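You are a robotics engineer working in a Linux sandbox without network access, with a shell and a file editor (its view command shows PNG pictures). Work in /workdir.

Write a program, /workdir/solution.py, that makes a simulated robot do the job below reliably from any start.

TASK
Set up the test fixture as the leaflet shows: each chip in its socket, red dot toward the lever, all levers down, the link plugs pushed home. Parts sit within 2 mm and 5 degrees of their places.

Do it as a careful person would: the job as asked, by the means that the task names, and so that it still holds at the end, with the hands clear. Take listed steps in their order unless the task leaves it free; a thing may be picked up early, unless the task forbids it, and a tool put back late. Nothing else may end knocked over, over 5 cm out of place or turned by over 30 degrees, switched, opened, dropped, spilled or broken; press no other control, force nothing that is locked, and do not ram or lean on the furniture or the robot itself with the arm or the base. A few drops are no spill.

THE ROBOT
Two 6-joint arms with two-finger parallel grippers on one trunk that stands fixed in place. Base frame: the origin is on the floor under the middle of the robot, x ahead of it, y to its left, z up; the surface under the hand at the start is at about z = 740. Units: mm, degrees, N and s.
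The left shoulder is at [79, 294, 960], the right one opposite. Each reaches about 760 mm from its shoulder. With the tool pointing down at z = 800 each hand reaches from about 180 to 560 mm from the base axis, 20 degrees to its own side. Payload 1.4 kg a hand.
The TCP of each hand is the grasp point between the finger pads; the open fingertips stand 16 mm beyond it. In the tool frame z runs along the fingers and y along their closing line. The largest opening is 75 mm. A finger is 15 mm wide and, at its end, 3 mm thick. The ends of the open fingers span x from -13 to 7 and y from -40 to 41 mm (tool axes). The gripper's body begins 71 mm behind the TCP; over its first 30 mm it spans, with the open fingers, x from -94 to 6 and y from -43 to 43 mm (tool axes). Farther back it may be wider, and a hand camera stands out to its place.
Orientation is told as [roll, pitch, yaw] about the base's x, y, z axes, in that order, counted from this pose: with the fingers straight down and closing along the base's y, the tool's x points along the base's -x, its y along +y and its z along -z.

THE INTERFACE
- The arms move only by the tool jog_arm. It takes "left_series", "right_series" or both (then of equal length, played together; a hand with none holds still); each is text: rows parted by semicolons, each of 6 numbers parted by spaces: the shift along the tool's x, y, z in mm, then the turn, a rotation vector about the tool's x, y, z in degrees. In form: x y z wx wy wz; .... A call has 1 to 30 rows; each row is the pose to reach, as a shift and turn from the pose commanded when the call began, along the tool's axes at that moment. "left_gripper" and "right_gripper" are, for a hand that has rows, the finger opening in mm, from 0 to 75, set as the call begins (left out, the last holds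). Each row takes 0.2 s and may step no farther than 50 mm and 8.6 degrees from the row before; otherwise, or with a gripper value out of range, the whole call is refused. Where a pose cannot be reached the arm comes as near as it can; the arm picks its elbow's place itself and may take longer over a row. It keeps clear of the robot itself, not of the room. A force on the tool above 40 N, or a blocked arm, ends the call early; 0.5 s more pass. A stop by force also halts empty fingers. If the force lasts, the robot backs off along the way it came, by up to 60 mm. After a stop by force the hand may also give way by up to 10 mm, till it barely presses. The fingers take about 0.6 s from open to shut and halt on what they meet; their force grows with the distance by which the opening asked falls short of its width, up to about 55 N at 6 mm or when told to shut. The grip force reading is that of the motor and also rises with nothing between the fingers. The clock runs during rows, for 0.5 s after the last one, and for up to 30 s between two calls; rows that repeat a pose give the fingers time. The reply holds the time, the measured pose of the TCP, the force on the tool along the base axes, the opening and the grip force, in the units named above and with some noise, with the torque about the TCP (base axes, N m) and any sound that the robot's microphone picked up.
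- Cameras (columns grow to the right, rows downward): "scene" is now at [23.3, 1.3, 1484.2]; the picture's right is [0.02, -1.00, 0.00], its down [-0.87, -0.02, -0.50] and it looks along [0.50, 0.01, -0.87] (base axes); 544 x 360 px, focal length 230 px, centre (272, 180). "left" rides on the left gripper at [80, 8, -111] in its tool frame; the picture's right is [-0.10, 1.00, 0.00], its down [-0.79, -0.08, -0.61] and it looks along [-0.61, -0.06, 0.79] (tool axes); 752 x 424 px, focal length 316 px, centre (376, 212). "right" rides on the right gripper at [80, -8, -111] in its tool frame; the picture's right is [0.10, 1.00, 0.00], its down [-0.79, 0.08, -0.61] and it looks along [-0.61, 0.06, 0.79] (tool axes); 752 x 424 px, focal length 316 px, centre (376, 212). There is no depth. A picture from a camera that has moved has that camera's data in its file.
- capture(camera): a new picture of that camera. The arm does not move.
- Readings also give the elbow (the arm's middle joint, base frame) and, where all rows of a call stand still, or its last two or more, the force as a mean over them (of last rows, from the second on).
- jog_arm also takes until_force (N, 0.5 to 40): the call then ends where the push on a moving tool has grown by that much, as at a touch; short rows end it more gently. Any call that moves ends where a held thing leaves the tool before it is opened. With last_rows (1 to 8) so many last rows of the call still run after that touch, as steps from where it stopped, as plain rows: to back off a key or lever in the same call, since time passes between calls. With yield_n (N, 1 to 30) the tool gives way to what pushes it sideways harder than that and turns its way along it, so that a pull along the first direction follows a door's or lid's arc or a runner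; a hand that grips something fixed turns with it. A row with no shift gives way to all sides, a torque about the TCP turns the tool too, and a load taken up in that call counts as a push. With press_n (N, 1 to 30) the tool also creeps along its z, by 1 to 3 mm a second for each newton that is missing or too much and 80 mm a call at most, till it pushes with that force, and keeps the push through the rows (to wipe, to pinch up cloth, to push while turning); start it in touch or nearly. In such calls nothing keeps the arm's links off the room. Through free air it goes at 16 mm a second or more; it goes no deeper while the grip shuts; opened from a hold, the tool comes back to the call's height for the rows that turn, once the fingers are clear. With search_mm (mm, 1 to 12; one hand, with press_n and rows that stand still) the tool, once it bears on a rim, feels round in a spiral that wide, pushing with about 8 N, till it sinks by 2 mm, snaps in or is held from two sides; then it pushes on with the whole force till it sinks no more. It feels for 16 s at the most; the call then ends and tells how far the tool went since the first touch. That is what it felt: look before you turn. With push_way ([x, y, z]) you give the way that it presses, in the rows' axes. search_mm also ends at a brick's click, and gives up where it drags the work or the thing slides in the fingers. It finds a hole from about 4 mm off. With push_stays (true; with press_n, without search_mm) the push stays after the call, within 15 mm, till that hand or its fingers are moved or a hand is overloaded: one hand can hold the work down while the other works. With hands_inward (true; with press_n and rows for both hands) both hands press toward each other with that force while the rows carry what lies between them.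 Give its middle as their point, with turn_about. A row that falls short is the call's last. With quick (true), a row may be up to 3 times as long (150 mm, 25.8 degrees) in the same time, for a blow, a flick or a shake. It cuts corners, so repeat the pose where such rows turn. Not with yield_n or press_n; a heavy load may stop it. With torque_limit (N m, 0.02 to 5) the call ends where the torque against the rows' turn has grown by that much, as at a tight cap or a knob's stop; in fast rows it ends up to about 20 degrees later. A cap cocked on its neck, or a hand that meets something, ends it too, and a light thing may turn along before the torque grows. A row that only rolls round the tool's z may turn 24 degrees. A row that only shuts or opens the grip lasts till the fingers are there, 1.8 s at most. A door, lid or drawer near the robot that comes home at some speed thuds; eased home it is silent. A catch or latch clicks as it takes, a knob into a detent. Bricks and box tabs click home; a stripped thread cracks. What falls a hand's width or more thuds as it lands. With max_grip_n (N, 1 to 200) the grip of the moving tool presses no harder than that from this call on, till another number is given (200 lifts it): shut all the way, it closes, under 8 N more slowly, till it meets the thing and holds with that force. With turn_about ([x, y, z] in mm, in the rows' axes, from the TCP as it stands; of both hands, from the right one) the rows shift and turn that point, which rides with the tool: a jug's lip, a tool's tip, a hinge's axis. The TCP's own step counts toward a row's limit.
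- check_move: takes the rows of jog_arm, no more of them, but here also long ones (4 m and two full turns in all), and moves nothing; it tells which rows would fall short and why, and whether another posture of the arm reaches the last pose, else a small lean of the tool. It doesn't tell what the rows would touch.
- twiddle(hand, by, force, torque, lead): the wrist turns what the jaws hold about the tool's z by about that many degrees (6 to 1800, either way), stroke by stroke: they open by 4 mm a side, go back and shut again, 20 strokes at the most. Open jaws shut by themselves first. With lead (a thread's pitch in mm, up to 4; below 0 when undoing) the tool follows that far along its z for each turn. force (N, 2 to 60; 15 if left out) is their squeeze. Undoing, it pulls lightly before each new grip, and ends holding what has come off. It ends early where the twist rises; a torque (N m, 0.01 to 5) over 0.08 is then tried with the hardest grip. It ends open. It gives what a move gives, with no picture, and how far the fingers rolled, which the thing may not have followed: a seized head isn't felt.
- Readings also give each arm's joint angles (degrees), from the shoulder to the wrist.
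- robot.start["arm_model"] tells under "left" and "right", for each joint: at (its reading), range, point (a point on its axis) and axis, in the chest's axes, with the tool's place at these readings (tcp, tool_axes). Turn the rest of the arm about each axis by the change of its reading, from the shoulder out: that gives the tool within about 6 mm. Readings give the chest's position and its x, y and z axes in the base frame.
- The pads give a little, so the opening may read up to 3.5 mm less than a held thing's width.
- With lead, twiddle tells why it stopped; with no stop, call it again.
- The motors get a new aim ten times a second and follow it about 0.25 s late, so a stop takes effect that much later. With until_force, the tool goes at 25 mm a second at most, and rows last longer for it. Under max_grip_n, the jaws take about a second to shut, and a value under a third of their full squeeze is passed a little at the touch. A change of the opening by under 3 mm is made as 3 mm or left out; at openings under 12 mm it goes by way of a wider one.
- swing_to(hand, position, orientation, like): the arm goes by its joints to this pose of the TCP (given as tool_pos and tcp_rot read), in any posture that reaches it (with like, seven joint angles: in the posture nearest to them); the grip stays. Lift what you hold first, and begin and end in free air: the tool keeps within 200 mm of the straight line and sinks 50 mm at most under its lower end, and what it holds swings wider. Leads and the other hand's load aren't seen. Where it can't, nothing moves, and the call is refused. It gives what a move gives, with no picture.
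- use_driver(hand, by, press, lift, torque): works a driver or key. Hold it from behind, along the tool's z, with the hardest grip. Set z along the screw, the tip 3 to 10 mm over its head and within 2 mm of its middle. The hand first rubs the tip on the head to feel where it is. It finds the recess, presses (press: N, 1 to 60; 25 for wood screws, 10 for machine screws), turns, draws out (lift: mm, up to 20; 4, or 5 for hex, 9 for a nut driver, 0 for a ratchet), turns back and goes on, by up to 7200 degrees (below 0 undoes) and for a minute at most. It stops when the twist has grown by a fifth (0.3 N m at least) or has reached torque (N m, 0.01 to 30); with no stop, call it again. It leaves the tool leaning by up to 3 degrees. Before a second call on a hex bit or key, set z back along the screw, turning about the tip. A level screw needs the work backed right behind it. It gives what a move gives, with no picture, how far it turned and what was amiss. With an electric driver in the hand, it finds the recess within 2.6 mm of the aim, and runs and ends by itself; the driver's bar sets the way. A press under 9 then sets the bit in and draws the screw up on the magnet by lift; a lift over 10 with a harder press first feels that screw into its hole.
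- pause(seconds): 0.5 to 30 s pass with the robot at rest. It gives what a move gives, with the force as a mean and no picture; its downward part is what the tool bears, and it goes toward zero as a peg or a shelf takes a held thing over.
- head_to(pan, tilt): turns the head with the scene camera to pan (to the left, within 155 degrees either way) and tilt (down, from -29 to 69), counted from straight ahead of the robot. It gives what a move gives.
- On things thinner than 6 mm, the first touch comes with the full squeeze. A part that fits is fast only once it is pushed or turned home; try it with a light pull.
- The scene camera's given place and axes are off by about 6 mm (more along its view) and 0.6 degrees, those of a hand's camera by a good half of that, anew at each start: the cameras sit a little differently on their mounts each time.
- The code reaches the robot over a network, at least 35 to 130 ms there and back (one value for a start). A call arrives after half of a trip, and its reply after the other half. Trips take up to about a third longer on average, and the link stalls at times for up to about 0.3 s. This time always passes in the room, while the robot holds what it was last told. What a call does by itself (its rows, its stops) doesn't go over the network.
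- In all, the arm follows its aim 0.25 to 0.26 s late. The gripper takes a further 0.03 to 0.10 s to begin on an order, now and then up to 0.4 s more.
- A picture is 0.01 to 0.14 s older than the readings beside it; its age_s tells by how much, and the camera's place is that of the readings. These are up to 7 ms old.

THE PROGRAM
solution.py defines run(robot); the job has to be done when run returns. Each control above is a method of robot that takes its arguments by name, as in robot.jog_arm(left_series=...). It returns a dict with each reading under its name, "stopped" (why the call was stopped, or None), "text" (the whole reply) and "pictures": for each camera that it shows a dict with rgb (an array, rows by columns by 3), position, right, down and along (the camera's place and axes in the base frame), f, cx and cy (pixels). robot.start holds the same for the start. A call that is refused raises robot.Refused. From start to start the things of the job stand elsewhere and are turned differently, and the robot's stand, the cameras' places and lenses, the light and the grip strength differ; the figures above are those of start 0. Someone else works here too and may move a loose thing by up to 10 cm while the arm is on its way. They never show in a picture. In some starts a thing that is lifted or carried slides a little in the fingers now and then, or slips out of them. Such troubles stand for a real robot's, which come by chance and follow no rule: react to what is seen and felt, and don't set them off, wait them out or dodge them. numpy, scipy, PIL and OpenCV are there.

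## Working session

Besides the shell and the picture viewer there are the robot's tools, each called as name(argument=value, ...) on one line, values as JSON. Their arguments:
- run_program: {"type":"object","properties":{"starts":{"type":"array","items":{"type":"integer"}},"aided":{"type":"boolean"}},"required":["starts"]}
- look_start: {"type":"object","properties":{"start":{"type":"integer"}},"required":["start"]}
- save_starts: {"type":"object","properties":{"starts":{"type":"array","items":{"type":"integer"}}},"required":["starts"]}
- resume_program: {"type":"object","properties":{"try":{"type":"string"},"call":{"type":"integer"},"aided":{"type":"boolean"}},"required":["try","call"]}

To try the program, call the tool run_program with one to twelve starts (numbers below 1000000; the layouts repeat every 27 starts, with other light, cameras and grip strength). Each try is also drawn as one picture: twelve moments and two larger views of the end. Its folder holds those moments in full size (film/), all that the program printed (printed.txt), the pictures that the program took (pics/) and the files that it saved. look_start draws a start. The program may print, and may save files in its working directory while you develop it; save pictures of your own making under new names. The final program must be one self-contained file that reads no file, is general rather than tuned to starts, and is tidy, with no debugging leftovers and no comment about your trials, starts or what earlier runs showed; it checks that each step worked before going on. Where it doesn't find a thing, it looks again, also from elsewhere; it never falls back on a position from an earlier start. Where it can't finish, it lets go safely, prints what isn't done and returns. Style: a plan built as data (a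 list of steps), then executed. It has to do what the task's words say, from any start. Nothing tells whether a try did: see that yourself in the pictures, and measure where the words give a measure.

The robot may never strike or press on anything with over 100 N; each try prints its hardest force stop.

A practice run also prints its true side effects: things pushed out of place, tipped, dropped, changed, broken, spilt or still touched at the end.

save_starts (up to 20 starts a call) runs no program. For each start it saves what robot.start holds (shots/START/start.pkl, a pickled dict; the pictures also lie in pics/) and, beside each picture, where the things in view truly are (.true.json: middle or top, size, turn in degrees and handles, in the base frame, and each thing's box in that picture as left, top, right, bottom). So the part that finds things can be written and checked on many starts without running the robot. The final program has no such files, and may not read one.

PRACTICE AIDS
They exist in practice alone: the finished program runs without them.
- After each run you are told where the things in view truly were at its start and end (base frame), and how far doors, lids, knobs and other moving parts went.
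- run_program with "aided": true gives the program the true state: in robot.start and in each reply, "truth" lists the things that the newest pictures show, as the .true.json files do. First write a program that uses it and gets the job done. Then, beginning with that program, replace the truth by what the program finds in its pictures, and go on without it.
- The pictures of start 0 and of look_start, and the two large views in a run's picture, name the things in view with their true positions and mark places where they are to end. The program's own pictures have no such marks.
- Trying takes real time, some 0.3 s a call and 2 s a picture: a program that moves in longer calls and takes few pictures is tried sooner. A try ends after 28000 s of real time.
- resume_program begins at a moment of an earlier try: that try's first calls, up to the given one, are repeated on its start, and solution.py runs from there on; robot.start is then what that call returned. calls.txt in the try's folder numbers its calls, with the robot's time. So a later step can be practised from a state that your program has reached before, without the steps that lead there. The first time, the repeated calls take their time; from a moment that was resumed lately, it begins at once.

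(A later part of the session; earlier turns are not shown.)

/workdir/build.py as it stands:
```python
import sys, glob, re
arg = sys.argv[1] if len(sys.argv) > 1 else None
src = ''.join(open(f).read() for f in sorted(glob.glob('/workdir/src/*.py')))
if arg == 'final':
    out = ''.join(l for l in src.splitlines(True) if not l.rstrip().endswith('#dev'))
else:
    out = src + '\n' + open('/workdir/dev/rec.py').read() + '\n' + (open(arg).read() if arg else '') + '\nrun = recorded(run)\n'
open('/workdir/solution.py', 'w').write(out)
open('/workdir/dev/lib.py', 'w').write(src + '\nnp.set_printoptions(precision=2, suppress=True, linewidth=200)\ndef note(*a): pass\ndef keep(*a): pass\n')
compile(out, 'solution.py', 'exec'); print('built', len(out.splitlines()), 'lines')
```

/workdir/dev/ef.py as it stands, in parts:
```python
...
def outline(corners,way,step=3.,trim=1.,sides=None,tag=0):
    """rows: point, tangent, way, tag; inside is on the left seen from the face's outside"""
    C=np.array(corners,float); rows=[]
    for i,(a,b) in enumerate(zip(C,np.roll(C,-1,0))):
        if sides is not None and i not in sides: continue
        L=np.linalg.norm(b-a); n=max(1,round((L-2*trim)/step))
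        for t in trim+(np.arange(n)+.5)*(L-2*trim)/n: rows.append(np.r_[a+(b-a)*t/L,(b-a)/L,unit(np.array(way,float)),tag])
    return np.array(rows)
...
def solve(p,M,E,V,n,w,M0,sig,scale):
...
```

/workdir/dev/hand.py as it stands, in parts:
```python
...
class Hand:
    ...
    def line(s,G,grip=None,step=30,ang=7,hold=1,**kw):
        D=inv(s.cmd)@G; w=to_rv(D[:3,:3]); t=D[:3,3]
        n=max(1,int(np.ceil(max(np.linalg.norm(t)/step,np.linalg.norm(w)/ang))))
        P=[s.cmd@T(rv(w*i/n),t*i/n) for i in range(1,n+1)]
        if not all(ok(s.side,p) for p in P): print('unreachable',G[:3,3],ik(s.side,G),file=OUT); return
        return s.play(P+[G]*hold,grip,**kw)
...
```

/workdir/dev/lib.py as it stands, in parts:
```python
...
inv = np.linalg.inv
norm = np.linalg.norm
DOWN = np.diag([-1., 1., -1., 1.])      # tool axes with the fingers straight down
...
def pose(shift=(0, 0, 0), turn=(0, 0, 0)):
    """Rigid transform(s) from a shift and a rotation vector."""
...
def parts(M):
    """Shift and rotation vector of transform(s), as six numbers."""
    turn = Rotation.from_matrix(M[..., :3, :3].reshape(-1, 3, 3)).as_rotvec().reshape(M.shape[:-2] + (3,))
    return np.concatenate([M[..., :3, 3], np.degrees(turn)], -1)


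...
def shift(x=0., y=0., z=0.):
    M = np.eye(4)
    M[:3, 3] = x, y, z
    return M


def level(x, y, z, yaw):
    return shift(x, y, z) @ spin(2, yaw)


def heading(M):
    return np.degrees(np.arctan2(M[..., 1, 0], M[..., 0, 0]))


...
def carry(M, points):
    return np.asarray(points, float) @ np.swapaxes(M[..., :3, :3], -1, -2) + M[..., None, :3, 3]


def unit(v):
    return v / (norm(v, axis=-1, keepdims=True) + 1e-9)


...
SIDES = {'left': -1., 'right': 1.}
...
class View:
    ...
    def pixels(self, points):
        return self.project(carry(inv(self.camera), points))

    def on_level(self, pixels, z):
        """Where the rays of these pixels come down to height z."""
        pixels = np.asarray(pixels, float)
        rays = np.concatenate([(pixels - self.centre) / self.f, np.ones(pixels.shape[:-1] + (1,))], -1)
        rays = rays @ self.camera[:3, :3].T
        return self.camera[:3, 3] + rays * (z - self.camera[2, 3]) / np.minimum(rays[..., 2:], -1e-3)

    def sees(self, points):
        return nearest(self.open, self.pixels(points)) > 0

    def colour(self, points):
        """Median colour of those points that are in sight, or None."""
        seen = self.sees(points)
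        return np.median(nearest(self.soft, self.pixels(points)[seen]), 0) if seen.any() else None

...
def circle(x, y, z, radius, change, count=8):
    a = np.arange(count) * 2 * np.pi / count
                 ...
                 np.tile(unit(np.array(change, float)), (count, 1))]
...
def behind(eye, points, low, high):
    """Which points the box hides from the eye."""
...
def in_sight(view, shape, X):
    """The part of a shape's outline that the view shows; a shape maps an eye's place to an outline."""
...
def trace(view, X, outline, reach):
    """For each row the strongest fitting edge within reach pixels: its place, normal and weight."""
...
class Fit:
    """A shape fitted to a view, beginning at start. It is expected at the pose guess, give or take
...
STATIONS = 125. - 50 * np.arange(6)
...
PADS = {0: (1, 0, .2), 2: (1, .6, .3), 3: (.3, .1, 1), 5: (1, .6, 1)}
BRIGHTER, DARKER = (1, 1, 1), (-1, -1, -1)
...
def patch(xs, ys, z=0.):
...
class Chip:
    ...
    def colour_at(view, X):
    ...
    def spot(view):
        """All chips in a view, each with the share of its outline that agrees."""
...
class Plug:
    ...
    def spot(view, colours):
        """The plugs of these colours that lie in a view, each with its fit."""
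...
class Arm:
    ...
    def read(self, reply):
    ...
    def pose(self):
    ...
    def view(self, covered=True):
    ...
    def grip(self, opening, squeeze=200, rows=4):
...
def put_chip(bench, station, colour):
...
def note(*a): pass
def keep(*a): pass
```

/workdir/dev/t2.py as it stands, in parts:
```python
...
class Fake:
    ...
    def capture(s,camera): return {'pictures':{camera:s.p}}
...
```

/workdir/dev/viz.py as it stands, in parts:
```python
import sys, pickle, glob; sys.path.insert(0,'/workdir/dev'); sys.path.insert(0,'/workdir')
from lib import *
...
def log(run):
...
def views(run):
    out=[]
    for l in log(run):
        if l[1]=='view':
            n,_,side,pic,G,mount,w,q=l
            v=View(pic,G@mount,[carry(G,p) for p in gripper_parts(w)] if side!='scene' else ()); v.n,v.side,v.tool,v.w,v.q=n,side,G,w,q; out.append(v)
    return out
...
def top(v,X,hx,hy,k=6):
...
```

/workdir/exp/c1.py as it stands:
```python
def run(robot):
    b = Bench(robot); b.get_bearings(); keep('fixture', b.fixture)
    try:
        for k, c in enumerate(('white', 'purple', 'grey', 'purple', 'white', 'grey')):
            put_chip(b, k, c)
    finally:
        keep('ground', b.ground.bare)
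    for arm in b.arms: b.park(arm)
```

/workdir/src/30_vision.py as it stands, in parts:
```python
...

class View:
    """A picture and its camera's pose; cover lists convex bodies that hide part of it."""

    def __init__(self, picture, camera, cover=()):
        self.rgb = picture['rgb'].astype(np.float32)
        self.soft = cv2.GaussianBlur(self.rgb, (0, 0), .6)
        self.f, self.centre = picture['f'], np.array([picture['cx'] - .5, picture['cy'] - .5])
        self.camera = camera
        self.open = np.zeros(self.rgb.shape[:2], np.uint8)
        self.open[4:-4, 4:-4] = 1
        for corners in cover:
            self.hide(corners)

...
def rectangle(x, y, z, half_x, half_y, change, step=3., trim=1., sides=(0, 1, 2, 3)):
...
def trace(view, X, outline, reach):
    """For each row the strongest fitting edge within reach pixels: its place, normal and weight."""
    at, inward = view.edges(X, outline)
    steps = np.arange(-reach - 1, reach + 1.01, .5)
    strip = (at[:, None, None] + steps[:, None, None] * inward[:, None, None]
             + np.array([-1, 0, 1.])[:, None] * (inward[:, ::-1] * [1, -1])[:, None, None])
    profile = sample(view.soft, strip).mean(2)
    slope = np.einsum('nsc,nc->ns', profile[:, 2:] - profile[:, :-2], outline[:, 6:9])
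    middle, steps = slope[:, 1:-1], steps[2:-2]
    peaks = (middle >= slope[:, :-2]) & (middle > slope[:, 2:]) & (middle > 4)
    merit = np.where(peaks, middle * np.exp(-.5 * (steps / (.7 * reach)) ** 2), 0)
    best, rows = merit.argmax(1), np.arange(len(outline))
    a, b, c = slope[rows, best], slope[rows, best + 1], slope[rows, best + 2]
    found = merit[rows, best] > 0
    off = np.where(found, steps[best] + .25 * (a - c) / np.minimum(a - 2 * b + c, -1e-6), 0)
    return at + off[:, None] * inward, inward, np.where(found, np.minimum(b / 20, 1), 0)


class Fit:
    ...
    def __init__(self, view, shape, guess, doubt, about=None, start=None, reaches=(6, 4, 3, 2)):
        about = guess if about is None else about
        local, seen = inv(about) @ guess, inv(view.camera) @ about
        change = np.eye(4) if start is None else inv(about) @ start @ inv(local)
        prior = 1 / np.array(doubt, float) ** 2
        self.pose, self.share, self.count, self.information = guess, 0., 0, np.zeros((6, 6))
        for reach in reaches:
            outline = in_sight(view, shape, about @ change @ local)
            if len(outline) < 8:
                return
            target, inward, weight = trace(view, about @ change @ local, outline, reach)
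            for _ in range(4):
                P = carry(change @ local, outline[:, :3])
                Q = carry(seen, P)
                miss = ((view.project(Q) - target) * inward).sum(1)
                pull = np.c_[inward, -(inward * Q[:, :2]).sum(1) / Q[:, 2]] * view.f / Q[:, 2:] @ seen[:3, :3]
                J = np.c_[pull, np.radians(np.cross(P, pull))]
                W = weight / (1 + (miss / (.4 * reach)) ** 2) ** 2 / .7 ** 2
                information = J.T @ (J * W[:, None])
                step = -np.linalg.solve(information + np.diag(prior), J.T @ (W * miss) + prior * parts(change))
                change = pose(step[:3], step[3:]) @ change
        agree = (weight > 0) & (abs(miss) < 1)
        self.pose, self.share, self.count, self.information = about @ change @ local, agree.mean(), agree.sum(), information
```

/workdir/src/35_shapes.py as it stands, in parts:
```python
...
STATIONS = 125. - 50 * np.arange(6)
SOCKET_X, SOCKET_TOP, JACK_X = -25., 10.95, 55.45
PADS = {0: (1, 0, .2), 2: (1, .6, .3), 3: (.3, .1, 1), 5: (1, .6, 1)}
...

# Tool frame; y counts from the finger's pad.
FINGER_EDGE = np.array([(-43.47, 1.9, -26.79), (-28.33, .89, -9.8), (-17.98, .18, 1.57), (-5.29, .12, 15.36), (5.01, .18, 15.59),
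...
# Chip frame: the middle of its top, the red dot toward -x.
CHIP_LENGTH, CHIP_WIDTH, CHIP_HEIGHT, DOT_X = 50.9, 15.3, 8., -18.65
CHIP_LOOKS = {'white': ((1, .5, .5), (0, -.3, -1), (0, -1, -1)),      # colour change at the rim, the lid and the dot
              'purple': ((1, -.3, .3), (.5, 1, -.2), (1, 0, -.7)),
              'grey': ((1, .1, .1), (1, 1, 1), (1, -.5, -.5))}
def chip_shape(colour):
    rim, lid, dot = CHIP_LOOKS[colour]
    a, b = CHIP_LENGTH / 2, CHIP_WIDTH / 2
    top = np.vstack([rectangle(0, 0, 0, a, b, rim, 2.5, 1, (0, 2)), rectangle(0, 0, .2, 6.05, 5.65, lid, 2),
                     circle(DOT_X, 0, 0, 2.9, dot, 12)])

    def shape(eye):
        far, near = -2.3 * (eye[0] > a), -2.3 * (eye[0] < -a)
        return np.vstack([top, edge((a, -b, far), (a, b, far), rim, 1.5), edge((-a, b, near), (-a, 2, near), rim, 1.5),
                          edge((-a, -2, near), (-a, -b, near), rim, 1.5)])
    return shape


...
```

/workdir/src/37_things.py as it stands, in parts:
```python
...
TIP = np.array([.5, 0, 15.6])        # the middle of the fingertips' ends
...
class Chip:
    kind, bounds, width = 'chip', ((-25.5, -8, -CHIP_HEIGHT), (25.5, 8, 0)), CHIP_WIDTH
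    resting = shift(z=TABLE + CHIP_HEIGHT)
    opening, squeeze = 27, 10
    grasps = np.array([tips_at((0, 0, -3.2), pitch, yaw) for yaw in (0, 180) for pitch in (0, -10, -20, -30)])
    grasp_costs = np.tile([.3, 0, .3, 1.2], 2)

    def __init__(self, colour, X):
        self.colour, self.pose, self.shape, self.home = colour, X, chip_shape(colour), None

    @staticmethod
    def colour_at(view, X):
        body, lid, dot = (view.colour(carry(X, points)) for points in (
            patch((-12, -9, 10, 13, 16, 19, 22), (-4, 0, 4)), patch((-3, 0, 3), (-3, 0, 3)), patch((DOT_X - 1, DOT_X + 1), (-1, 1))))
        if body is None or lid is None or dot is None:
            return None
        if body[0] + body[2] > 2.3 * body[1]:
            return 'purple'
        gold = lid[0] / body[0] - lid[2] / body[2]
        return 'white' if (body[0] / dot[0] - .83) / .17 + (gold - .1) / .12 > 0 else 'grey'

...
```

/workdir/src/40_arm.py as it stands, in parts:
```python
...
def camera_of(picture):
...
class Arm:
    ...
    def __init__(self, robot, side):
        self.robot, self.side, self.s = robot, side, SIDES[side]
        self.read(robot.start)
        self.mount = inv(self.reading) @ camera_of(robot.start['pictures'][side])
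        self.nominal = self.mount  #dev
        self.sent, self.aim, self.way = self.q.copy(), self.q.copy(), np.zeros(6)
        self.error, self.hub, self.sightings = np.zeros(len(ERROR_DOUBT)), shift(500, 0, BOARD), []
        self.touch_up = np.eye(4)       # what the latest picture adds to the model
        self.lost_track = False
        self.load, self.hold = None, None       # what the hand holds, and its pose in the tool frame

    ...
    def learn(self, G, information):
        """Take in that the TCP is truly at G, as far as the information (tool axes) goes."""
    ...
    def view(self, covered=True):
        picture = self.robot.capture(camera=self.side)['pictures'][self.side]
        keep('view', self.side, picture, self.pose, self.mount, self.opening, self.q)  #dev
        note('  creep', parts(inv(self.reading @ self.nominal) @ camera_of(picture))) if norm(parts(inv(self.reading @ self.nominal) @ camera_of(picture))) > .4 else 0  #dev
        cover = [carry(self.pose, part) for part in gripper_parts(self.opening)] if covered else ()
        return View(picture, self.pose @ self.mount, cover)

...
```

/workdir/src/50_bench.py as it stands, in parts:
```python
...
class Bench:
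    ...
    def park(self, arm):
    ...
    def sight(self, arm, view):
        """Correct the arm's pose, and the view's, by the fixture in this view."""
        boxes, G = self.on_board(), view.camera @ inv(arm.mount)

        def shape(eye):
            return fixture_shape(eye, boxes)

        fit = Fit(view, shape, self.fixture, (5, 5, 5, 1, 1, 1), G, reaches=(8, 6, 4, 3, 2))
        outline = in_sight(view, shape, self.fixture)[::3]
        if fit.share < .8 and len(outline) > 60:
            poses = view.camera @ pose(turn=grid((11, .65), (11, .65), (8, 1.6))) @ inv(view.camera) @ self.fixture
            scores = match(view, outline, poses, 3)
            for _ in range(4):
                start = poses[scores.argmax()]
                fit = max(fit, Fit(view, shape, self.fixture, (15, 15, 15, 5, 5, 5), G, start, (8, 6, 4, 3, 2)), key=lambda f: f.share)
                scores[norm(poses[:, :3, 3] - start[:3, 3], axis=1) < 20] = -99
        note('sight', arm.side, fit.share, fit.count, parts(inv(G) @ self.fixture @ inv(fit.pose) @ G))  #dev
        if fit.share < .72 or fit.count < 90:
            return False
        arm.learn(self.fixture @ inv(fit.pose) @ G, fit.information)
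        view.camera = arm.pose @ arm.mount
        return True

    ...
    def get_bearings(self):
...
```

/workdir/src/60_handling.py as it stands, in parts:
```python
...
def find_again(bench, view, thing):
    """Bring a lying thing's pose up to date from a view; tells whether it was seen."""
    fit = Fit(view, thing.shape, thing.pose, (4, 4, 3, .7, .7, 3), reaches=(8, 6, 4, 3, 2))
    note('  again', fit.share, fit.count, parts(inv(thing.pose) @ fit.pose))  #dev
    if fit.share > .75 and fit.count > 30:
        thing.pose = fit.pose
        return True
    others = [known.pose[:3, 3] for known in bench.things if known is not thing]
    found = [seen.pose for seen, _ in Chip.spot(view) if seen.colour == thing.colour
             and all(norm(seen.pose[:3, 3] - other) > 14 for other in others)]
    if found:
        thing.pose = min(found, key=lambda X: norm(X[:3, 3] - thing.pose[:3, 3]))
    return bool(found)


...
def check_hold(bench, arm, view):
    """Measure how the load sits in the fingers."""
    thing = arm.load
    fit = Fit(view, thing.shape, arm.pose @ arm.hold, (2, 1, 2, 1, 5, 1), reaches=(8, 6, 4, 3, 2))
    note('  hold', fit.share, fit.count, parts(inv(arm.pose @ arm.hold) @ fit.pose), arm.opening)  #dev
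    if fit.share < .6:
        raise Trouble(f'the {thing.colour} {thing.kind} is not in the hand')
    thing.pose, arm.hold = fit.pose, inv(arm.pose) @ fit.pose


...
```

View /workdir/v/a.png

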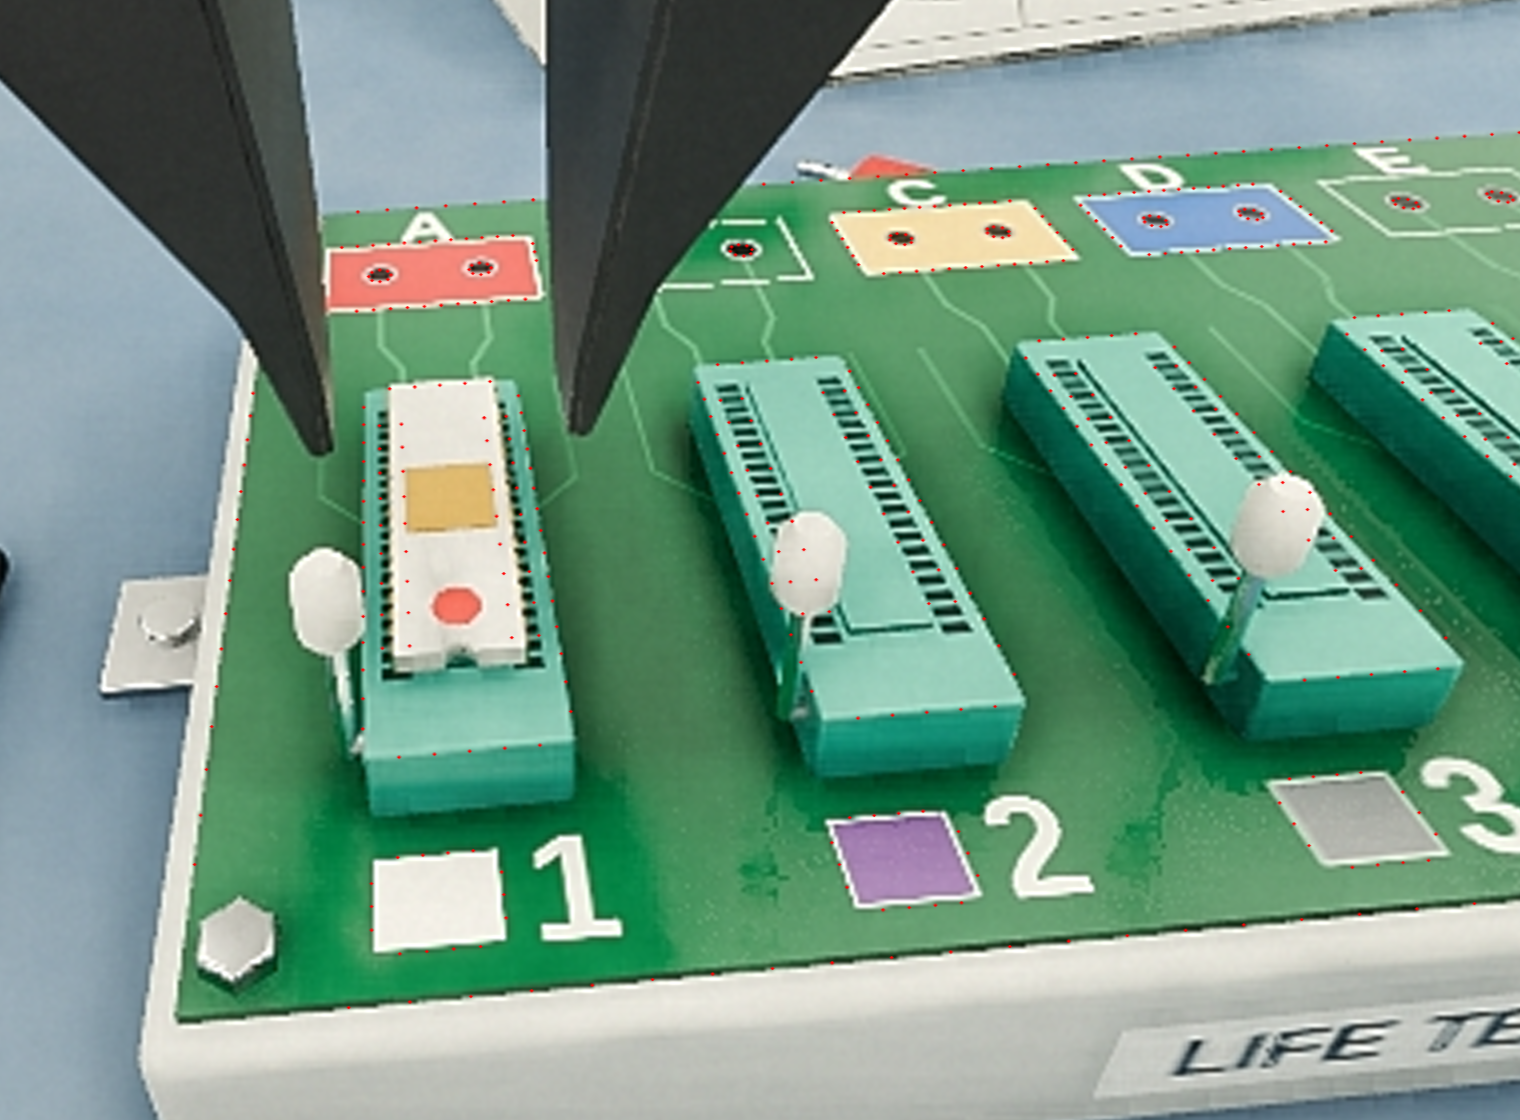

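```bash
cd /workdir && cat > dev/ba.py <<'E'
import sys; sys.path.insert(0,'/workdir/dev')
from viz import *
P0=dict(bx0=-81,bx1=81,by=155.8,bt=1.6,padx=55.45,padhx=11.6,padhy=20.4,holex=55.45,holer=2.1,holey=9.5,labx=-70.65,laby=4.5,labhx=5.4,labhy=7,
        sx0=-60.7,sx1=5.1,shy=11.5,sz=10.95,sloty=7.63,sloth=1.6)
names=list(P0); G=['board','pad','hole','label','socket','slot']
def build(p,eye):
    p=dict(zip(names,p)); rows=[]; 
    def add(r,g): rows.append(np.c_[r,np.full(len(r),G.index(g))])
    cx,hx=(p['bx0']+p['bx1'])/2,(p['bx1']-p['bx0'])/2
    def rect(x,y,z,a,b,ch,n,sides=(0,1,2,3),tr=.1):
        c=[np.array((x+i*a,y+j*b,z)) for i,j in ((-1,-1),(1,-1),(1,1),(-1,1),(-1,-1))]; o=[]
        for k in sides:
            m=n[k%2]; t=(tr+(1-2*tr)*(np.arange(m)+.5)/m)[:,None]; o.append(np.c_[c[k]+t*(c[k+1]-c[k]),np.tile(np.r_[unit(c[k+1]-c[k]),unit(np.array(ch,float))],(m,1))])
        return np.vstack(o)
    for k,f in enumerate((eye[1]<-156,eye[0]>81,eye[1]>156,eye[0]<-81)):
        add(rect(cx,0,-p['bt']*f,hx,p['by'],(-.5,0,-1) if k==1 else (-1,-.5,-1),(22,45),(k,)),'board')
    for k,y in enumerate(STATIONS):
        if k in PADS: add(rect(p['padx'],y,0,p['padhx'],p['padhy'],PADS[k],(6,12)),'pad')
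        for s in (-1,1): add(circle(p['holex'],y+s*p['holey'],0,p['holer'],DARKER),'hole')
        add(rect(p['labx'],y+p['laby'],0,p['labhx'],p['labhy'],(1,.4,1),(3,4),tr=.15),'label')
        add(rect((p['sx0']+p['sx1'])/2,y,p['sz'],(p['sx1']-p['sx0'])/2,p['shy'],BRIGHTER,(15,5)),'socket')
        for s in (-1,1): add(rect(-24.5,y+s*p['sloty'],p['sz'],24.5,p['sloth'],DARKER,(9,1),(0,2)),'slot')
    return np.vstack(rows)
def vis(o,eye):
    pts=o[:,:3]; h=np.zeros(len(pts),bool)
    for y in STATIONS:
        h|=behind(eye,pts,(-61,y-12.5,0),(6.5,y+12.5,11.5))&(pts[:,2]<5); h|=behind(eye,pts,(-61,y+8,0),(-51,y+18,37))
    return ~h
D=[]
for run in ('012_start2','012_start25','013_start1'):
    F=[l for l in log(run) if l[1]=='fixture'][0][2]
    for v in views(run)[3:]:
        if v.side=='scene' or (run[:3]=='013' and v.n>28): continue
        best=Fit(v,fixture_shape,F,(15,15,15,5,5,5),v.tool,reaches=(8,6,4,3,2))
        if best.share>.75 and best.count>300: D.append([v,best.pose])
print(len(D))
p=np.array([P0[n] for n in names],float); bias=np.zeros(len(G))
for it in range(4):
    H=np.diag(np.r_[np.full(len(p),1/.7**2),np.full(len(G),1/.3**2)]); b=-H@np.r_[p-[P0[n] for n in names],bias]; st=[]; res=[]
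    for d in D:
        v,X=d; eye=(inv(X)@v.camera)[:3,3]; o=build(p,eye); m=vis(o,eye)&v.sees(carry(X,o[:,:3])); o=o[m]
        tgt,inw,w=trace(v,X,o,2); g=o[:,9].astype(int)
        f=lambda pp,Y:((v.pixels(carry(Y,build(pp,eye)[m,:3]))-tgt)*inw).sum(1)
        r=f(p,X); Jp=np.array([(f(p+.01*e,X)-r)/.01 for e in np.eye(len(p))]).T
        Jx=np.array([(((v.pixels(carry(X@pose(.01*e[:3],.01*e[3:]),o[:,:3]))-tgt)*inw).sum(1)-r)/.01 for e in np.eye(6)]).T
        Jp=np.c_[Jp,-np.eye(len(G))[g]]; r=r-bias[g]; W=w/(1+(r/.6)**2)**2/.5**2
        A=Jx.T@(Jx*W[:,None]); B=Jx.T@(Jp*W[:,None]); Ai=inv(A)
        H+=Jp.T@(Jp*W[:,None])-B.T@Ai@B; b+=-Jp.T@(W*r)+B.T@Ai@(Jx.T@(W*r)); st.append((Ai,B,Jx.T@(W*r))); res.append(np.c_[r,g,w])
    dp=np.linalg.solve(H,b); p+=dp[:len(p)]; bias+=dp[len(p):]
    for d,(Ai,B,c) in zip(D,st):
        dx=-Ai@(c+B@dp); d[1]=d[1]@pose(dx[:3],dx[3:])
    R=np.vstack(res); print([(G[k],round(1.48*np.median(abs(R[(R[:,1]==k)&(R[:,2]>0),0])),2),round(np.mean(abs(R[R[:,1]==k,0])<1),2)) for k in range(len(G))])
print({n:round(x,2) for n,x in zip(names,p)},dict(zip(G,bias.round(2))))
E
python3 dev/ba.py 2>&1 | sed 's/np.float64//g'
```

```text
27
[('board', (0.53), (0.87)), ('pad', (0.26), (0.98)), ('hole', (0.38), (1.0)), ('label', (0.37), (0.98)), ('socket', (0.28), (0.98)), ('slot', (0.32), (0.93))]
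[('board', (0.27), (0.98)), ('pad', (0.24), (0.99)), ('hole', (0.3), (1.0)), ('label', (0.28), (1.0)), ('socket', (0.25), (0.98)), ('slot', (0.27), (0.93))]
[('board', (0.22), (0.98)), ('pad', (0.23), (0.99)), ('hole', (0.3), (1.0)), ('label', (0.27), (1.0)), ('socket', (0.25), (0.99)), ('slot', (0.26), (0.93))]
[('board', (0.19), (0.98)), ('pad', (0.23), (0.99)), ('hole', (0.3), (1.0)), ('label', (0.27), (1.0)), ('socket', (0.25), (0.99)), ('slot', (0.25), (0.93))]
{'bx0': (-80.64), 'bx1': (81.04), 'by': (155.91), 'bt': (1.65), 'padx': (55.2), 'padhx': (11.18), 'padhy': (20.15), 'holex': (55.6), 'holer': (2.14), 'holey': (9.5), 'labx': (-70.75), 'laby': (4.48), 'labhx': (5.16), 'labhy': (6.71), 'sx0': (-60.61), 'sx1': (4.81), 'shy': (11.36), 'sz': (10.92), 'sloty': (7.63), 'sloth': (1.87)} {'board': (-0.2), 'pad': (0.37), 'hole': (-0.09), 'label': (0.39), 'socket': (0.3), 'slot': (-0.42)}
```

```bash
cd /workdir && python3 - <<'E'
s=open('src/30_vision.py').read()
s=s.replace('''    return at + off[:, None] * inward, inward,''','''    outside, inside = (profile[rows, np.clip(best + 2 + k, 0, len(steps) + 3)] for k in (-3, 3))
    parts_of_edge = np.maximum((inside - outside) * outline[:, 6:9], 1e-3)
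    glow = (parts_of_edge * (inside - outside) / (inside + outside + 1)).sum(1) / parts_of_edge.sum(1)
    view.glow = glow  #dev
    off += found * GLOW * glow
    return at + off[:, None] * inward, inward,''')
s=s.replace('''class View:''','''GLOW = 1.        # bright areas spread into dark ones by about so many pixels at full contrast


class View:''',1)
open('src/30_vision.py','w').write(s)
s=open('dev/ba.py').read()
s=s.replace("D.append([v,best.pose])","D.append([v,best.pose]); v.key=run+v.side")
s=s.replace("p=np.array([P0[n] for n in names],float); bias=np.zeros(len(G))","import lib; lib.GLOW=0; K=sorted({d[0].key for d in D}); p=np.array([P0[n] for n in names],float); bias=np.zeros(len(K))")
s=s.replace("np.full(len(G),1/.3**2)","np.full(len(K),1/2**2)").replace("Jp=np.c_[Jp,-np.eye(len(G))[g]]; r=r-bias[g]","Jb=v.glow[:,None]*np.eye(len(K))[K.index(v.key)]; Jp=np.c_[Jp,-Jb]; r=r-Jb@bias").replace("dict(zip(G,bias.round(2)))","dict(zip(K,bias.round(2)))")
s=s.replace("holer=2.1,","holer=2.1,holez=0,").replace("y+s*p['holey'],0,","y+s*p['holey'],p['holez'],")
open('dev/ba.py','w').write(s)
E
python3 build.py exp/c1.py; python3 dev/ba.py 2>&1 | sed 's/np.float64//g' | tail -2
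```

```text
built 1219 lines
[('board', (0.15), (0.98)), ('pad', (0.21), (0.99)), ('hole', (0.27), (1.0)), ('label', (0.32), (1.0)), ('socket', (0.19), (0.99)), ('slot', (0.3), (0.93))]
{'bx0': (-80.7), 'bx1': (81.22), 'by': (155.95), 'bt': (1.66), 'padx': (55.31), 'padhx': (11.32), 'padhy': (20.22), 'holex': (55.35), 'holer': (2.31), 'holez': (0.43), 'holey': (9.5), 'labx': (-70.79), 'laby': (4.46), 'labhx': (5.21), 'labhy': (6.78), 'sx0': (-60.59), 'sx1': (4.85), 'shy': (11.28), 'sz': (10.99), 'sloty': (7.62), 'sloth': (1.67)} {'012_start25left': (0.7), '012_start25right': (0.77), '012_start2left': (0.53), '012_start2right': (1.0), '013_start1left': (0.52), '013_start1right': (1.28)}
```

```bash
cd /workdir && python3 - <<'E'
s=open('src/30_vision.py').read()
s=s.replace('''GLOW = 1.        # bright areas spread into dark ones by about so many pixels at full contrast


''','')
s=s.replace('''    """A picture and its camera's pose; cover lists convex bodies that hide part of it."""

    def __init__(self, picture, camera, cover=()):''','''    """A picture and its camera's pose. cover lists convex bodies that hide part of it; glow tells
    by how many pixels bright areas spread into dark ones at full contrast."""

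    def __init__(self, picture, camera, cover=(), glow=.8):''').replace("        self.camera = camera\n","        self.camera, self.glow = camera, glow\n")
s=s.replace('''    glow = (parts_of_edge * (inside - outside) / (inside + outside + 1)).sum(1) / parts_of_edge.sum(1)
    view.glow = glow  #dev
    off += found * GLOW * glow
    return at + off[:, None] * inward, inward, np.where(found, np.minimum(b / 20, 1), 0)''','''    contrast = (parts_of_edge * (inside - outside) / (inside + outside + 1)).sum(1) / parts_of_edge.sum(1)
    off += found * view.glow * contrast
    return at + off[:, None] * inward, inward, np.where(found, np.minimum(b / 20, 1), 0), contrast''')
s=s.replace("its place, normal and weight.","its place, normal, weight and contrast.")
s=s.replace("target, inward, weight = trace(","target, inward, weight, contrast = trace(")
s=s.replace('''        agree = (weight > 0) & (abs(miss) < 1)
''','''        agree = (weight > 0) & (abs(miss) < 1)
        self.glow = view.glow + (W * miss * contrast).sum() / ((W * contrast ** 2).sum() + 30)
        self.rows = outline, miss, weight, contrast  #dev
''')
open('src/30_vision.py','w').write(s)
s=open('src/35_shapes.py').read()
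i=s.index('SOCKET_X,');j=s.index('# Tool frame;')
s=s[:i]+'''SOCKET_X, SOCKET_TOP, JACK_X = -25., 11., 55.
PADS = {0: (1, 0, .2), 2: (1, .6, .3), 3: (.3, .1, 1), 5: (1, .6, 1)}
BRIGHTER, DARKER = (1, 1, 1), (-1, -1, -1)


def board_features():
    rows = []
    for k, y in enumerate(STATIONS):
        if k in PADS:
            rows.append(rectangle(JACK_X, y, 0, 11.3, 20.2, PADS[k], 3, 2))
        rows += [circle(JACK_X, y + side * 9.5, .4, 2.3, DARKER) for side in (-1, 1)]
        rows.append(rectangle(-71, y + 4.5, 0, 5.2, 6.8, (1, .4, 1), 3, 1.5))
        rows.append(rectangle(-28.15, y, SOCKET_TOP, 32.7, 11.3, BRIGHTER, 4, 2))
    return np.vstack(rows)


BOARD_FEATURES = board_features()


def fixture_shape(eye, extras=()):
    """extras: boxes (low, high) of what else stands on the board."""
    faces_eye = eye[1] < -156, eye[0] > 81, eye[1] > 156, eye[0] < -81
    outline = np.vstack([BOARD_FEATURES] + [rectangle(0, 0, -1.6 * shown, 81, 156, (-.5, 0, -1) if k == 1 else (-1, -.5, -1), 5, 12, [k])
                                            for k, shown in enumerate(faces_eye)])
    sockets = [((-60.5, y - 11, 0), (4.2, y + 11, SOCKET_TOP - .3)) for y in STATIONS]
    return outline[~np.any([behind(eye, outline[:, :3], low, high) for low, high in sockets + list(extras)], 0)]


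'''+s[j:]
open('src/35_shapes.py','w').write(s)
s=open('src/40_arm.py').read()
s=s.replace("return View(picture, self.pose @ self.mount, cover)","return View(picture, self.pose @ self.mount, cover, self.glow if covered else 0)")
s=s.replace("        self.lost_track = False\n        self.load","        self.lost_track, self.glow = False, .8\n        self.load")
s=s.replace("""        picture = self.robot.capture(camera=self.side)['pictures'][self.side]
""","""        picture = self.robot.capture(camera=self.side)['pictures'][self.side]
        self.catch_up(camera_of(picture) @ inv(self.given_mount))
""").replace("self.nominal = self.mount  #dev\n        ","").replace("self.mount = inv(self.reading) @ camera_of(","self.mount = self.given_mount = inv(self.reading) @ camera_of(")
import re
s=re.sub(r"        note\('  creep'.*\n","",s)
s=s.replace("keep('view', self.side, picture, self.pose, self.mount, self.opening, self.q)","keep('view', self.side, picture, self.pose, self.mount, self.opening, self.q, self.glow)")
open('src/40_arm.py','w').write(s)
s=open('src/50_bench.py').read()
s=s.replace("        arm.learn(self.fixture","        arm.glow = fit.glow\n        arm.learn(self.fixture").replace("fit.share, fit.count, parts(inv(G) @ self.fixture @ inv(fit.pose) @ G))","fit.share, fit.count, parts(inv(G) @ self.fixture @ inv(fit.pose) @ G), arm.glow)")
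open('src/50_bench.py','w').write(s)
s=open('dev/viz.py').read()
s=s.replace("n,_,side,pic,G,mount,w,q=l\n","n,_,side,pic,G,mount,w,q=l[:8]\n").replace("if side!='scene' else ());","if side!='scene' else (),l[8] if len(l)>8 else .8); v.mount=mount;")
open('dev/viz.py','w').write(s)
E
python3 build.py exp/c1.py; cat > /tmp/a.py <<'E'
import sys; sys.path.insert(0,'/workdir/dev')
from viz import *
L=log('013_start1')
# creep: picture camera vs last reading
last={}; 
for l in L:
    if l[1]=='call' and 'left_tool_pos' in l[4]:
        for s in SIDES:
            M=shift(*l[4][s+'_tool_pos']); M[:3,:3]=Rotation.from_euler('xyz',l[4][s+'_tcp_rot'],degrees=True).as_matrix(); last[s]=M@DOWN
    if l[1]=='view' and l[2]=='left' and last and l[0]<48: print(l[0],parts(inv(last['left'])@camera_of(l[3])), l[3].get('age_s'))
V={v.n:v for v in views('013_start1')}
F=[l for l in L if l[1]=='fixture'][0][2]
prof=[]
for n in (45,47,52,58,65,68):
    v=V[n]; v.glow=.5; f=Fit(v,fixture_shape,F,(15,15,15,5,5,5),v.tool,reaches=(8,6,4,3,2))
    prof.append(top(v,f.pose@shift(-25,75,11),40,14,16))
im=np.mean(prof,0).astype(np.uint8); 
for x in range(-40,40,5): cv2.line(im,(int((x+40)*16),0),(int((x+40)*16),30 if x else 60),(0,0,255))
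cv2.imwrite('v/a.png',im)
E
python3 /tmp/a.py
```

```text
built 1215 lines
8 [  80.74    7.01 -109.85  -28.49  -31.33   91.83] 0.02
10 [  80.83    7.1  -109.7   -28.53  -31.42   91.75] 0.034
12 [  80.77    7.18 -109.4   -28.51  -31.36   91.82] 0.044
14 [  79.92    7.33 -109.56  -28.5   -31.3    91.78] 0.031
28 [  80.51    7.29 -109.57  -28.5   -31.37   91.79] 0.029
30 [  80.89    7.37 -109.92  -28.55  -31.39   91.77] 0.031
32 [  81.12    7.25 -109.64  -28.56  -31.45   91.8 ] 0.049
34 [  80.95    7.19 -109.73  -28.49  -31.36   91.77] 0.04
36 [  81.29    7.23 -109.79  -28.55  -31.42   91.77] 0.038
40 [  81.24    7.16 -109.93  -28.57  -31.38   91.8 ] 0.024
43 [  80.99    6.97 -109.54  -28.57  -31.36   91.78] 0.038
45 [  81.1     6.99 -109.94  -28.47  -31.41   91.84] 0.037
47 [  80.94    7.19 -109.53  -28.55  -31.45   91.76] 0.035
```

View /workdir/v/a.png

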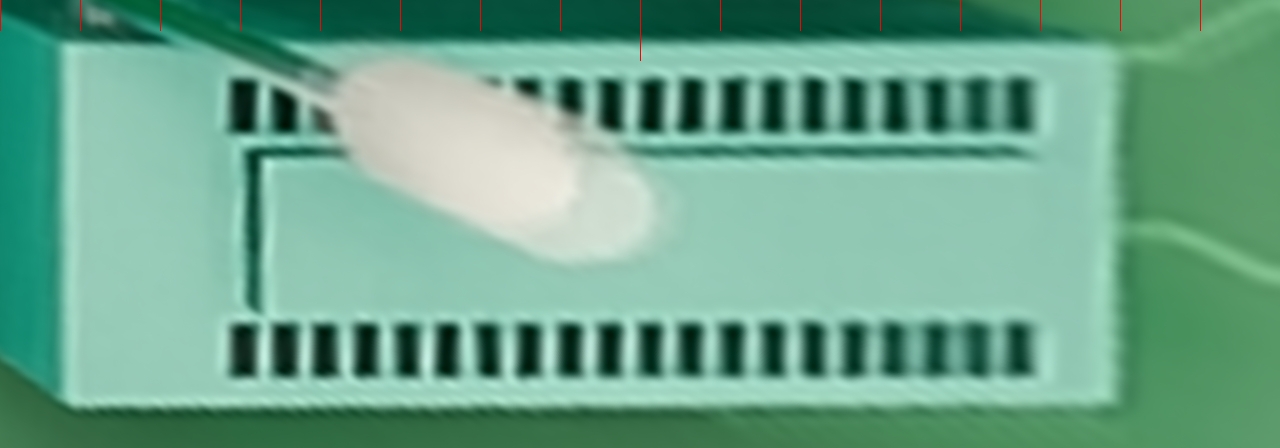

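```bash
cd /workdir && sed -i '/self.catch_up/d; s/self.mount = self.given_mount = /self.mount = /' src/40_arm.py && sed -i 's/SOCKET_X, SOCKET_TOP, JACK_X = -25., /SOCKET_X, SOCKET_TOP, JACK_X = -25.6, /' src/35_shapes.py && python3 build.py exp/c1.py && cat > dev/bc.py <<'E'
import sys; sys.path.insert(0,'/workdir/dev')
from viz import *
P0=dict(ww=7.5,wp=7.8,wg=7.8,L=25.4,t=2.3,lx=6.05,ly=5.65,lz=.3,dx=-18.65,dr=2.9); names=list(P0)
GR=['side','end','lid','dot']
def build(p,colour,eye):
    p=dict(zip(names,p)); rim,lid,dot=CHIP_LOOKS[colour]; a,b=p['L'],p['w'+colour[0]]; rows=[]
    def seg(A,B,ch,n,g):
        A,B=np.array(A,float),np.array(B,float); t=(.08+.84*(np.arange(n)+.5)/n)[:,None]; rows.append(np.c_[A+t*(B-A),np.tile(np.r_[unit(B-A),unit(np.array(ch,float)),GR.index(g)],(n,1))])
    seg((-a,-b,0),(a,-b,0),rim,20,'side'); seg((a,b,0),(-a,b,0),rim,20,'side')
    far,near=-p['t']*(eye[0]>25),-p['t']*(eye[0]<-25)
    seg((a,-7,far),(a,7,far),rim,8,'end'); seg((-a,7,near),(-a,2,near),rim,3,'end'); seg((-a,-2,near),(-a,-7,near),rim,3,'end')
    c=[(i*p['lx'],j*p['ly'],p['lz']) for i,j in ((-1,-1),(1,-1),(1,1),(-1,1),(-1,-1))]
    for k in range(4): seg(c[k],c[k+1],lid,5,'lid')
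    rows.append(np.c_[circle(p['dx'],0,0,p['dr'],dot,12),np.full(12,3)])
    return np.vstack(rows)
GL={'012_start25':.7,'012_start2':.53,'013_start1':.52}
obs=[]; chips=[]; cams=[]
for run in GL:
    F=[l for l in log(run) if l[1]=='fixture'][0][2]; first=len(chips)
    for v in views(run)[3:]:
        if v.side!='left' or (run[:3]=='013' and 41<v.n<70): continue
        v.glow=GL[run]; C=Chip.spot(v)
        if len(C)<3: continue
        f=Fit(v,fixture_shape,F,(15,15,15,5,5,5),v.tool,reaches=(8,6,4,3,2)); 
        v.camera=F@inv(f.pose)@v.camera; C=Chip.spot(v); v.F=F; cams.append(v)
        for c,fit in C:
            xy=v.on_level(v.pixels(c.pose[None,:3,3])[0],759)
            k=[i for i in range(first,len(chips)) if norm(chips[i][1][:2]-xy[:2])<20]
            if not k: chips.append([c.colour,np.r_[xy[:2],heading(c.pose)]]); k=[len(chips)-1]
            obs.append([len(cams)-1,k[0],c.pose])
print(len(cams),len(chips),len(obs))
p=np.array([P0[n] for n in names]); x=np.r_[p,np.zeros(6*len(cams)),np.concatenate([c[1] for c in chips])]; n0=len(p); n1=n0+6*len(cams)
base=[v.camera.copy() for v in cams]
def setc(x):
    for i,v in enumerate(cams): v.camera=base[i]@pose(x[n0+6*i:n0+6*i+3],x[n0+6*i+3:n0+6*i+6])
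X=lambda x,k:level(*x[n1+3*k:n1+3*k+2],759,x[n1+3*k+2])
for it in range(3):
    setc(x); T=[]; TF=[]
    for i,k,own in obs:
        v=cams[i]; Y=own if it==0 else X(x,k); eye=(inv(Y)@v.camera)[:3,3]; o=build(x[:n0],chips[k][0],eye); m=v.sees(carry(Y,o[:,:3]))
        T.append((i,k,eye,m,o[m,9])+trace(v,Y,o[m],2)[:3])
    for v in cams:
        o=in_sight(v,fixture_shape,v.F); TF.append((carry(v.F,o[:,:3]),)+trace(v,v.F,o,2)[:3])
    def res(x):
        setc(x); r=[((cams[i].pixels(carry(X(x,k),build(x[:n0],chips[k][0],eye)[m,:3]))-t)*n).sum(1)*w**.5 for i,k,eye,m,g,t,n,w in T]
        r+=[((v.pixels(Pn)-t)*n).sum(1)*w**.5 for v,(Pn,t,n,w) in zip(cams,TF)]
        return np.concatenate(r)
    x=least_squares(res,x,loss='cauchy',f_scale=.5,max_nfev=6).x
    print({n:round(float(a),2) for n,a in zip(names,x)})
r=res(x); o=0; S={}
for i,k,eye,m,g,t,n,w in T:
    for j in range(4): S.setdefault((chips[k][0],GR[j]),[]).extend(r[o:o+len(g)][(g==j)&(w>0)])
    o+=len(g)
for k in sorted(S): print(k,round(np.median(S[k]),2),round(np.std(S[k]),2))
print([(c[0],x[n1+3*k:n1+3*k+3].round(1).tolist()) for k,c in enumerate(chips)][-6:])
setc(x); pickle.dump([(cams[i],chips[k][0],X(x,k)) for i,k,_ in obs],open('/tmp/chipobs.pkl','wb'))
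E
time python3 dev/bc.py
```

```text
built 1214 lines
18 18 77
{'ww': 7.67, 'wp': 7.75, 'wg': 7.73, 'L': 25.34, 't': 2.84, 'lx': 6.28, 'ly': 5.87, 'lz': 0.41, 'dx': -18.7, 'dr': 2.9}
{'ww': 7.67, 'wp': 7.75, 'wg': 7.71, 'L': 25.3, 't': 2.77, 'lx': 6.3, 'ly': 5.8, 'lz': 0.37, 'dx': -18.68, 'dr': 2.88}
{'ww': 7.66, 'wp': 7.74, 'wg': 7.75, 'L': 25.28, 't': 2.79, 'lx': 6.29, 'ly': 5.79, 'lz': 0.36, 'dx': -18.71, 'dr': 2.9}
('grey', 'dot') 0.0 0.37
('grey', 'end') -0.06 0.66
('grey', 'lid') -0.01 0.56
('grey', 'side') -0.02 0.38
('purple', 'dot') 0.03 0.19
('purple', 'end') -0.18 0.46
('purple', 'lid') -0.02 0.6
('purple', 'side') -0.01 0.37
('white', 'dot') -0.07 0.45
('white', 'end') 0.06 0.5
('white', 'lid') 0.01 0.52
('white', 'side') -0.01 0.28
[('white', [413.7, 270.2, -2.5]), ('grey', [493.7, 266.6, -2.7]), ('white', [416.0, 318.2, 177.3]), ('grey', [498.3, 362.3, -2.9]), ('white', [495.9, 314.4, -2.8]), ('purple', [419.5, 353.2, 176.9])]
real	1m12.147s
user	1m13.779s
sys	0m0.685s
```

```bash
cd /workdir && python3 - <<'E'
s=open('src/35_shapes.py').read()
s=s.replace("50.9, 15.3, 8., -18.65","50.7, 15.4, 8., -18.7").replace("rectangle(0, 0, .2, 6.05, 5.65, lid, 2)","rectangle(0, 0, .35, 6.3, 5.8, lid, 2)").replace("-2.3 * (eye[0] > a), -2.3 * (eye[0] < -a)","-2.8 * (eye[0] > a), -2.8 * (eye[0] < -a)")
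open('src/35_shapes.py','w').write(s)
E
python3 build.py exp/c1.py; cat > /tmp/a.py <<'E'
import sys; sys.path.insert(0,'/workdir/dev')
from viz import *
O=pickle.load(open('/tmp/chipobs.pkl','rb')); E=[]
for v,c,X in O:
    body, lid, dot = (v.colour(carry(X, points)) for points in (patch((-12, -9, 10, 13, 16, 19, 22), (-4, 0, 4)), patch((-3, 0, 3), (-3, 0, 3)), patch((DOT_X - 1, DOT_X + 1), (-1, 1))))
    col=Chip.colour_at(v,X); d=norm(v.camera[:3,3]-X[:3,3])
    if col is None: continue
    f=Fit(v,chip_shape(col),X,(8,8,8,.3,.3,3),reaches=(4,3,2,2)); e=(f.pose[:3,3]-X[:3,3])@unit(X[:3,3]-v.camera[:3,3])
    E.append((col,d,e))
    if col!=c or d>300: print(v.n,c,col,round(d),body.round(),lid.round(),dot.round(),round(e,1))
for c in CHIP_LOOKS:
    for lo,hi in ((0,190),(190,260),(260,500)):
        e=np.array([x[2] for x in E if x[0]==c and lo<x[1]<=hi]); print(c,lo,len(e),e.mean().round(2) if len(e) else '',e.std().round(2) if len(e) else '')
E
python3 /tmp/a.py
```

```text
built 1214 lines
10 grey grey 364 [177. 177. 171.] [230. 227. 222.] [219. 136. 125.] -0.0
10 white white 300 [219. 216. 209.] [225. 210. 185.] [222. 140. 129.] 1.3
10 grey grey 321 [176. 175. 169.] [224. 222. 218.] [224. 139. 129.] -1.2
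10 white white 340 [223. 220. 214.] [230. 216. 195.] [219. 147. 136.] -0.8
33 white purple 323 [158. 132. 162.] [219. 189. 137.] [220.  99.  88.] -0.7
33 grey grey 363 [169. 169. 162.] [207. 206. 199.] [219. 114.  99.] -1.4
33 white white 366 [222. 218. 212.] [223. 201. 165.] [220. 129. 116.] -2.6
35 purple purple 308 [148. 120. 153.] [204. 174. 118.] [216. 123. 118.] 1.7
35 white purple 324 [163. 137. 167.] [203. 170. 110.] [212. 116. 113.] 1.1
35 grey grey 340 [164. 164. 157.] [209. 207. 202.] [210. 123. 111.] -0.5
35 white white 312 [215. 212. 206.] [200. 169. 108.] [207. 131. 121.] 3.0
35 grey grey 354 [167. 167. 160.] [191. 189. 183.] [214. 129. 118.] 2.0
35 white white 344 [218. 215. 208.] [205. 177. 126.] [205. 143. 133.] 1.7
37 white purple 217 [159. 134. 163.] [214. 187. 143.] [218. 111.  99.] -0.2
10 white white 304 [254. 249. 244.] [243. 196. 110.] [235. 115.  98.] 1.0
37 purple purple 308 [177. 132. 186.] [247. 192.  75.] [242.  92.  80.] -0.1
37 white white 303 [255. 255. 254.] [254. 203.  97.] [239.  98.  77.] 0.8
37 grey grey 359 [186. 183. 178.] [225. 220. 213.] [242.  99.  78.] -0.0
37 white white 355 [254. 254. 254.] [252. 197.  92.] [235. 108.  89.] 1.4
39 purple purple 310 [168. 130. 176.] [221. 173.  80.] [239. 104. 101.] 2.6
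39 purple purple 344 [164. 127. 168.] [224. 178.  95.] [234.  95.  93.] 2.0
39 grey grey 345 [168. 165. 160.] [204. 199. 193.] [230. 108.  94.] 2.8
39 white white 324 [242. 236. 231.] [221. 174.  88.] [224. 105.  90.] 3.7
39 grey grey 376 [166. 163. 158.] [195. 190. 185.] [213. 103.  89.] 3.3
39 white white 358 [242. 236. 231.] [209. 163.  72.] [220. 109.  96.] 2.6
10 white white 308 [245. 242. 232.] [252. 238. 214.] [240. 165. 152.] -2.4
10 grey grey 361 [202. 202. 193.] [250. 247. 240.] [240. 168. 157.] -0.1
10 white white 325 [246. 242. 233.] [251. 235. 209.] [235. 166. 154.] -1.5
28 grey white 259 [79. 82. 78.] [74. 77. 73.] [75. 77. 73.] 0.6
28 grey white 258 [176. 164. 139.] [193. 177. 157.] [132. 122. 104.] 3.4
70 white purple 176 [175. 147. 179.] [222. 182. 101.] [193. 135. 156.] -5.1
70 purple grey 194 [21. 18. 14.] [7. 7. 6.] [68. 70. 66.] -0.4
70 grey white 254 [188. 188. 179.] [222. 219. 210.] [192. 187. 179.] -1.6
72 white purple 159 [148. 118. 155.] [216. 171.  71.] [255. 120. 101.] -0.2
72 purple grey 178 [13. 13.  8.] [9. 5. 4.] [64. 65. 62.] 9.5
74 white purple 154 [123.  95. 128.] [204. 161.  59.] [244.  92.  72.] -0.0
74 purple grey 173 [10.  9.  5.] [6. 4. 2.] [63. 65. 61.] 8.8
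white 0 8 -0.01 2.25
white 190 10 1.47 1.55
white 260 14 0.17 2.65
purple 0 3 -1.8 2.36
purple 190 5 3.13 6.34
purple 260 6 1.08 1.16
grey 0 12 1.23 3.56
grey 190 7 -1.45 2.38
grey 260 12 0.46 1.5
```

```bash
cd /workdir && sed -i 's/body\[0\] + body\[2\] > 2.3 \* body/body[0] + body[2] > 2.17 * body/; s/tips_at((0, 0, -3.2)/tips_at((0, 0, -4)/' src/37_things.py && python3 - <<'E'
s=open('src/50_bench.py').read()
s=s.replace("(5, 5, 5, 1, 1, 1), G, reaches","(3, 3, 3, .4, .4, .4), G, reaches")
open('src/50_bench.py','w').write(s)
s=open('src/60_handling.py').read()
s=s.replace("(4, 4, 3, .7, .7, 3), reaches","(6, 6, 5, .4, .4, 3), reaches").replace("(2, 1, 2, 1, 5, 1), reaches","(4, 1, 4, 1, 3, 1), reaches")
s=s.replace("note('  again', fit.share, fit.count, parts(inv(thing.pose) @ fit.pose))","note('  again', fit.share, fit.count, parts(inv(thing.pose) @ fit.pose), fit.pose[:3, 3])")
s=s.replace("parts(inv(arm.pose @ arm.hold) @ fit.pose), arm.opening)","parts(inv(arm.pose @ arm.hold) @ fit.pose), arm.opening, 'tip', carry(inv(fit.pose) @ arm.pose, [TIP])[0])")
open('src/60_handling.py','w').write(s)
E
cat > exp/c1.py <<'E'
def run(robot):
    b = Bench(robot); b.get_bearings(); keep('fixture', b.fixture)
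    for k, c in enumerate(('white', 'purple', 'grey', 'purple', 'white', 'grey')):
        for attempt in range(3):
            try:
                put_chip(b, k, c); break
            except Trouble as t:
                note('TROUBLE', t); print(k, t)
                for arm in b.arms:
                    if arm.load:
                        b.things.remove(arm.load); arm.load = None; arm.grip(30)
    keep('ground', b.ground.bare)
    for arm in b.arms: b.park(arm)
E
python3 build.py exp/c1.py
```

```text
built 1219 lines
```

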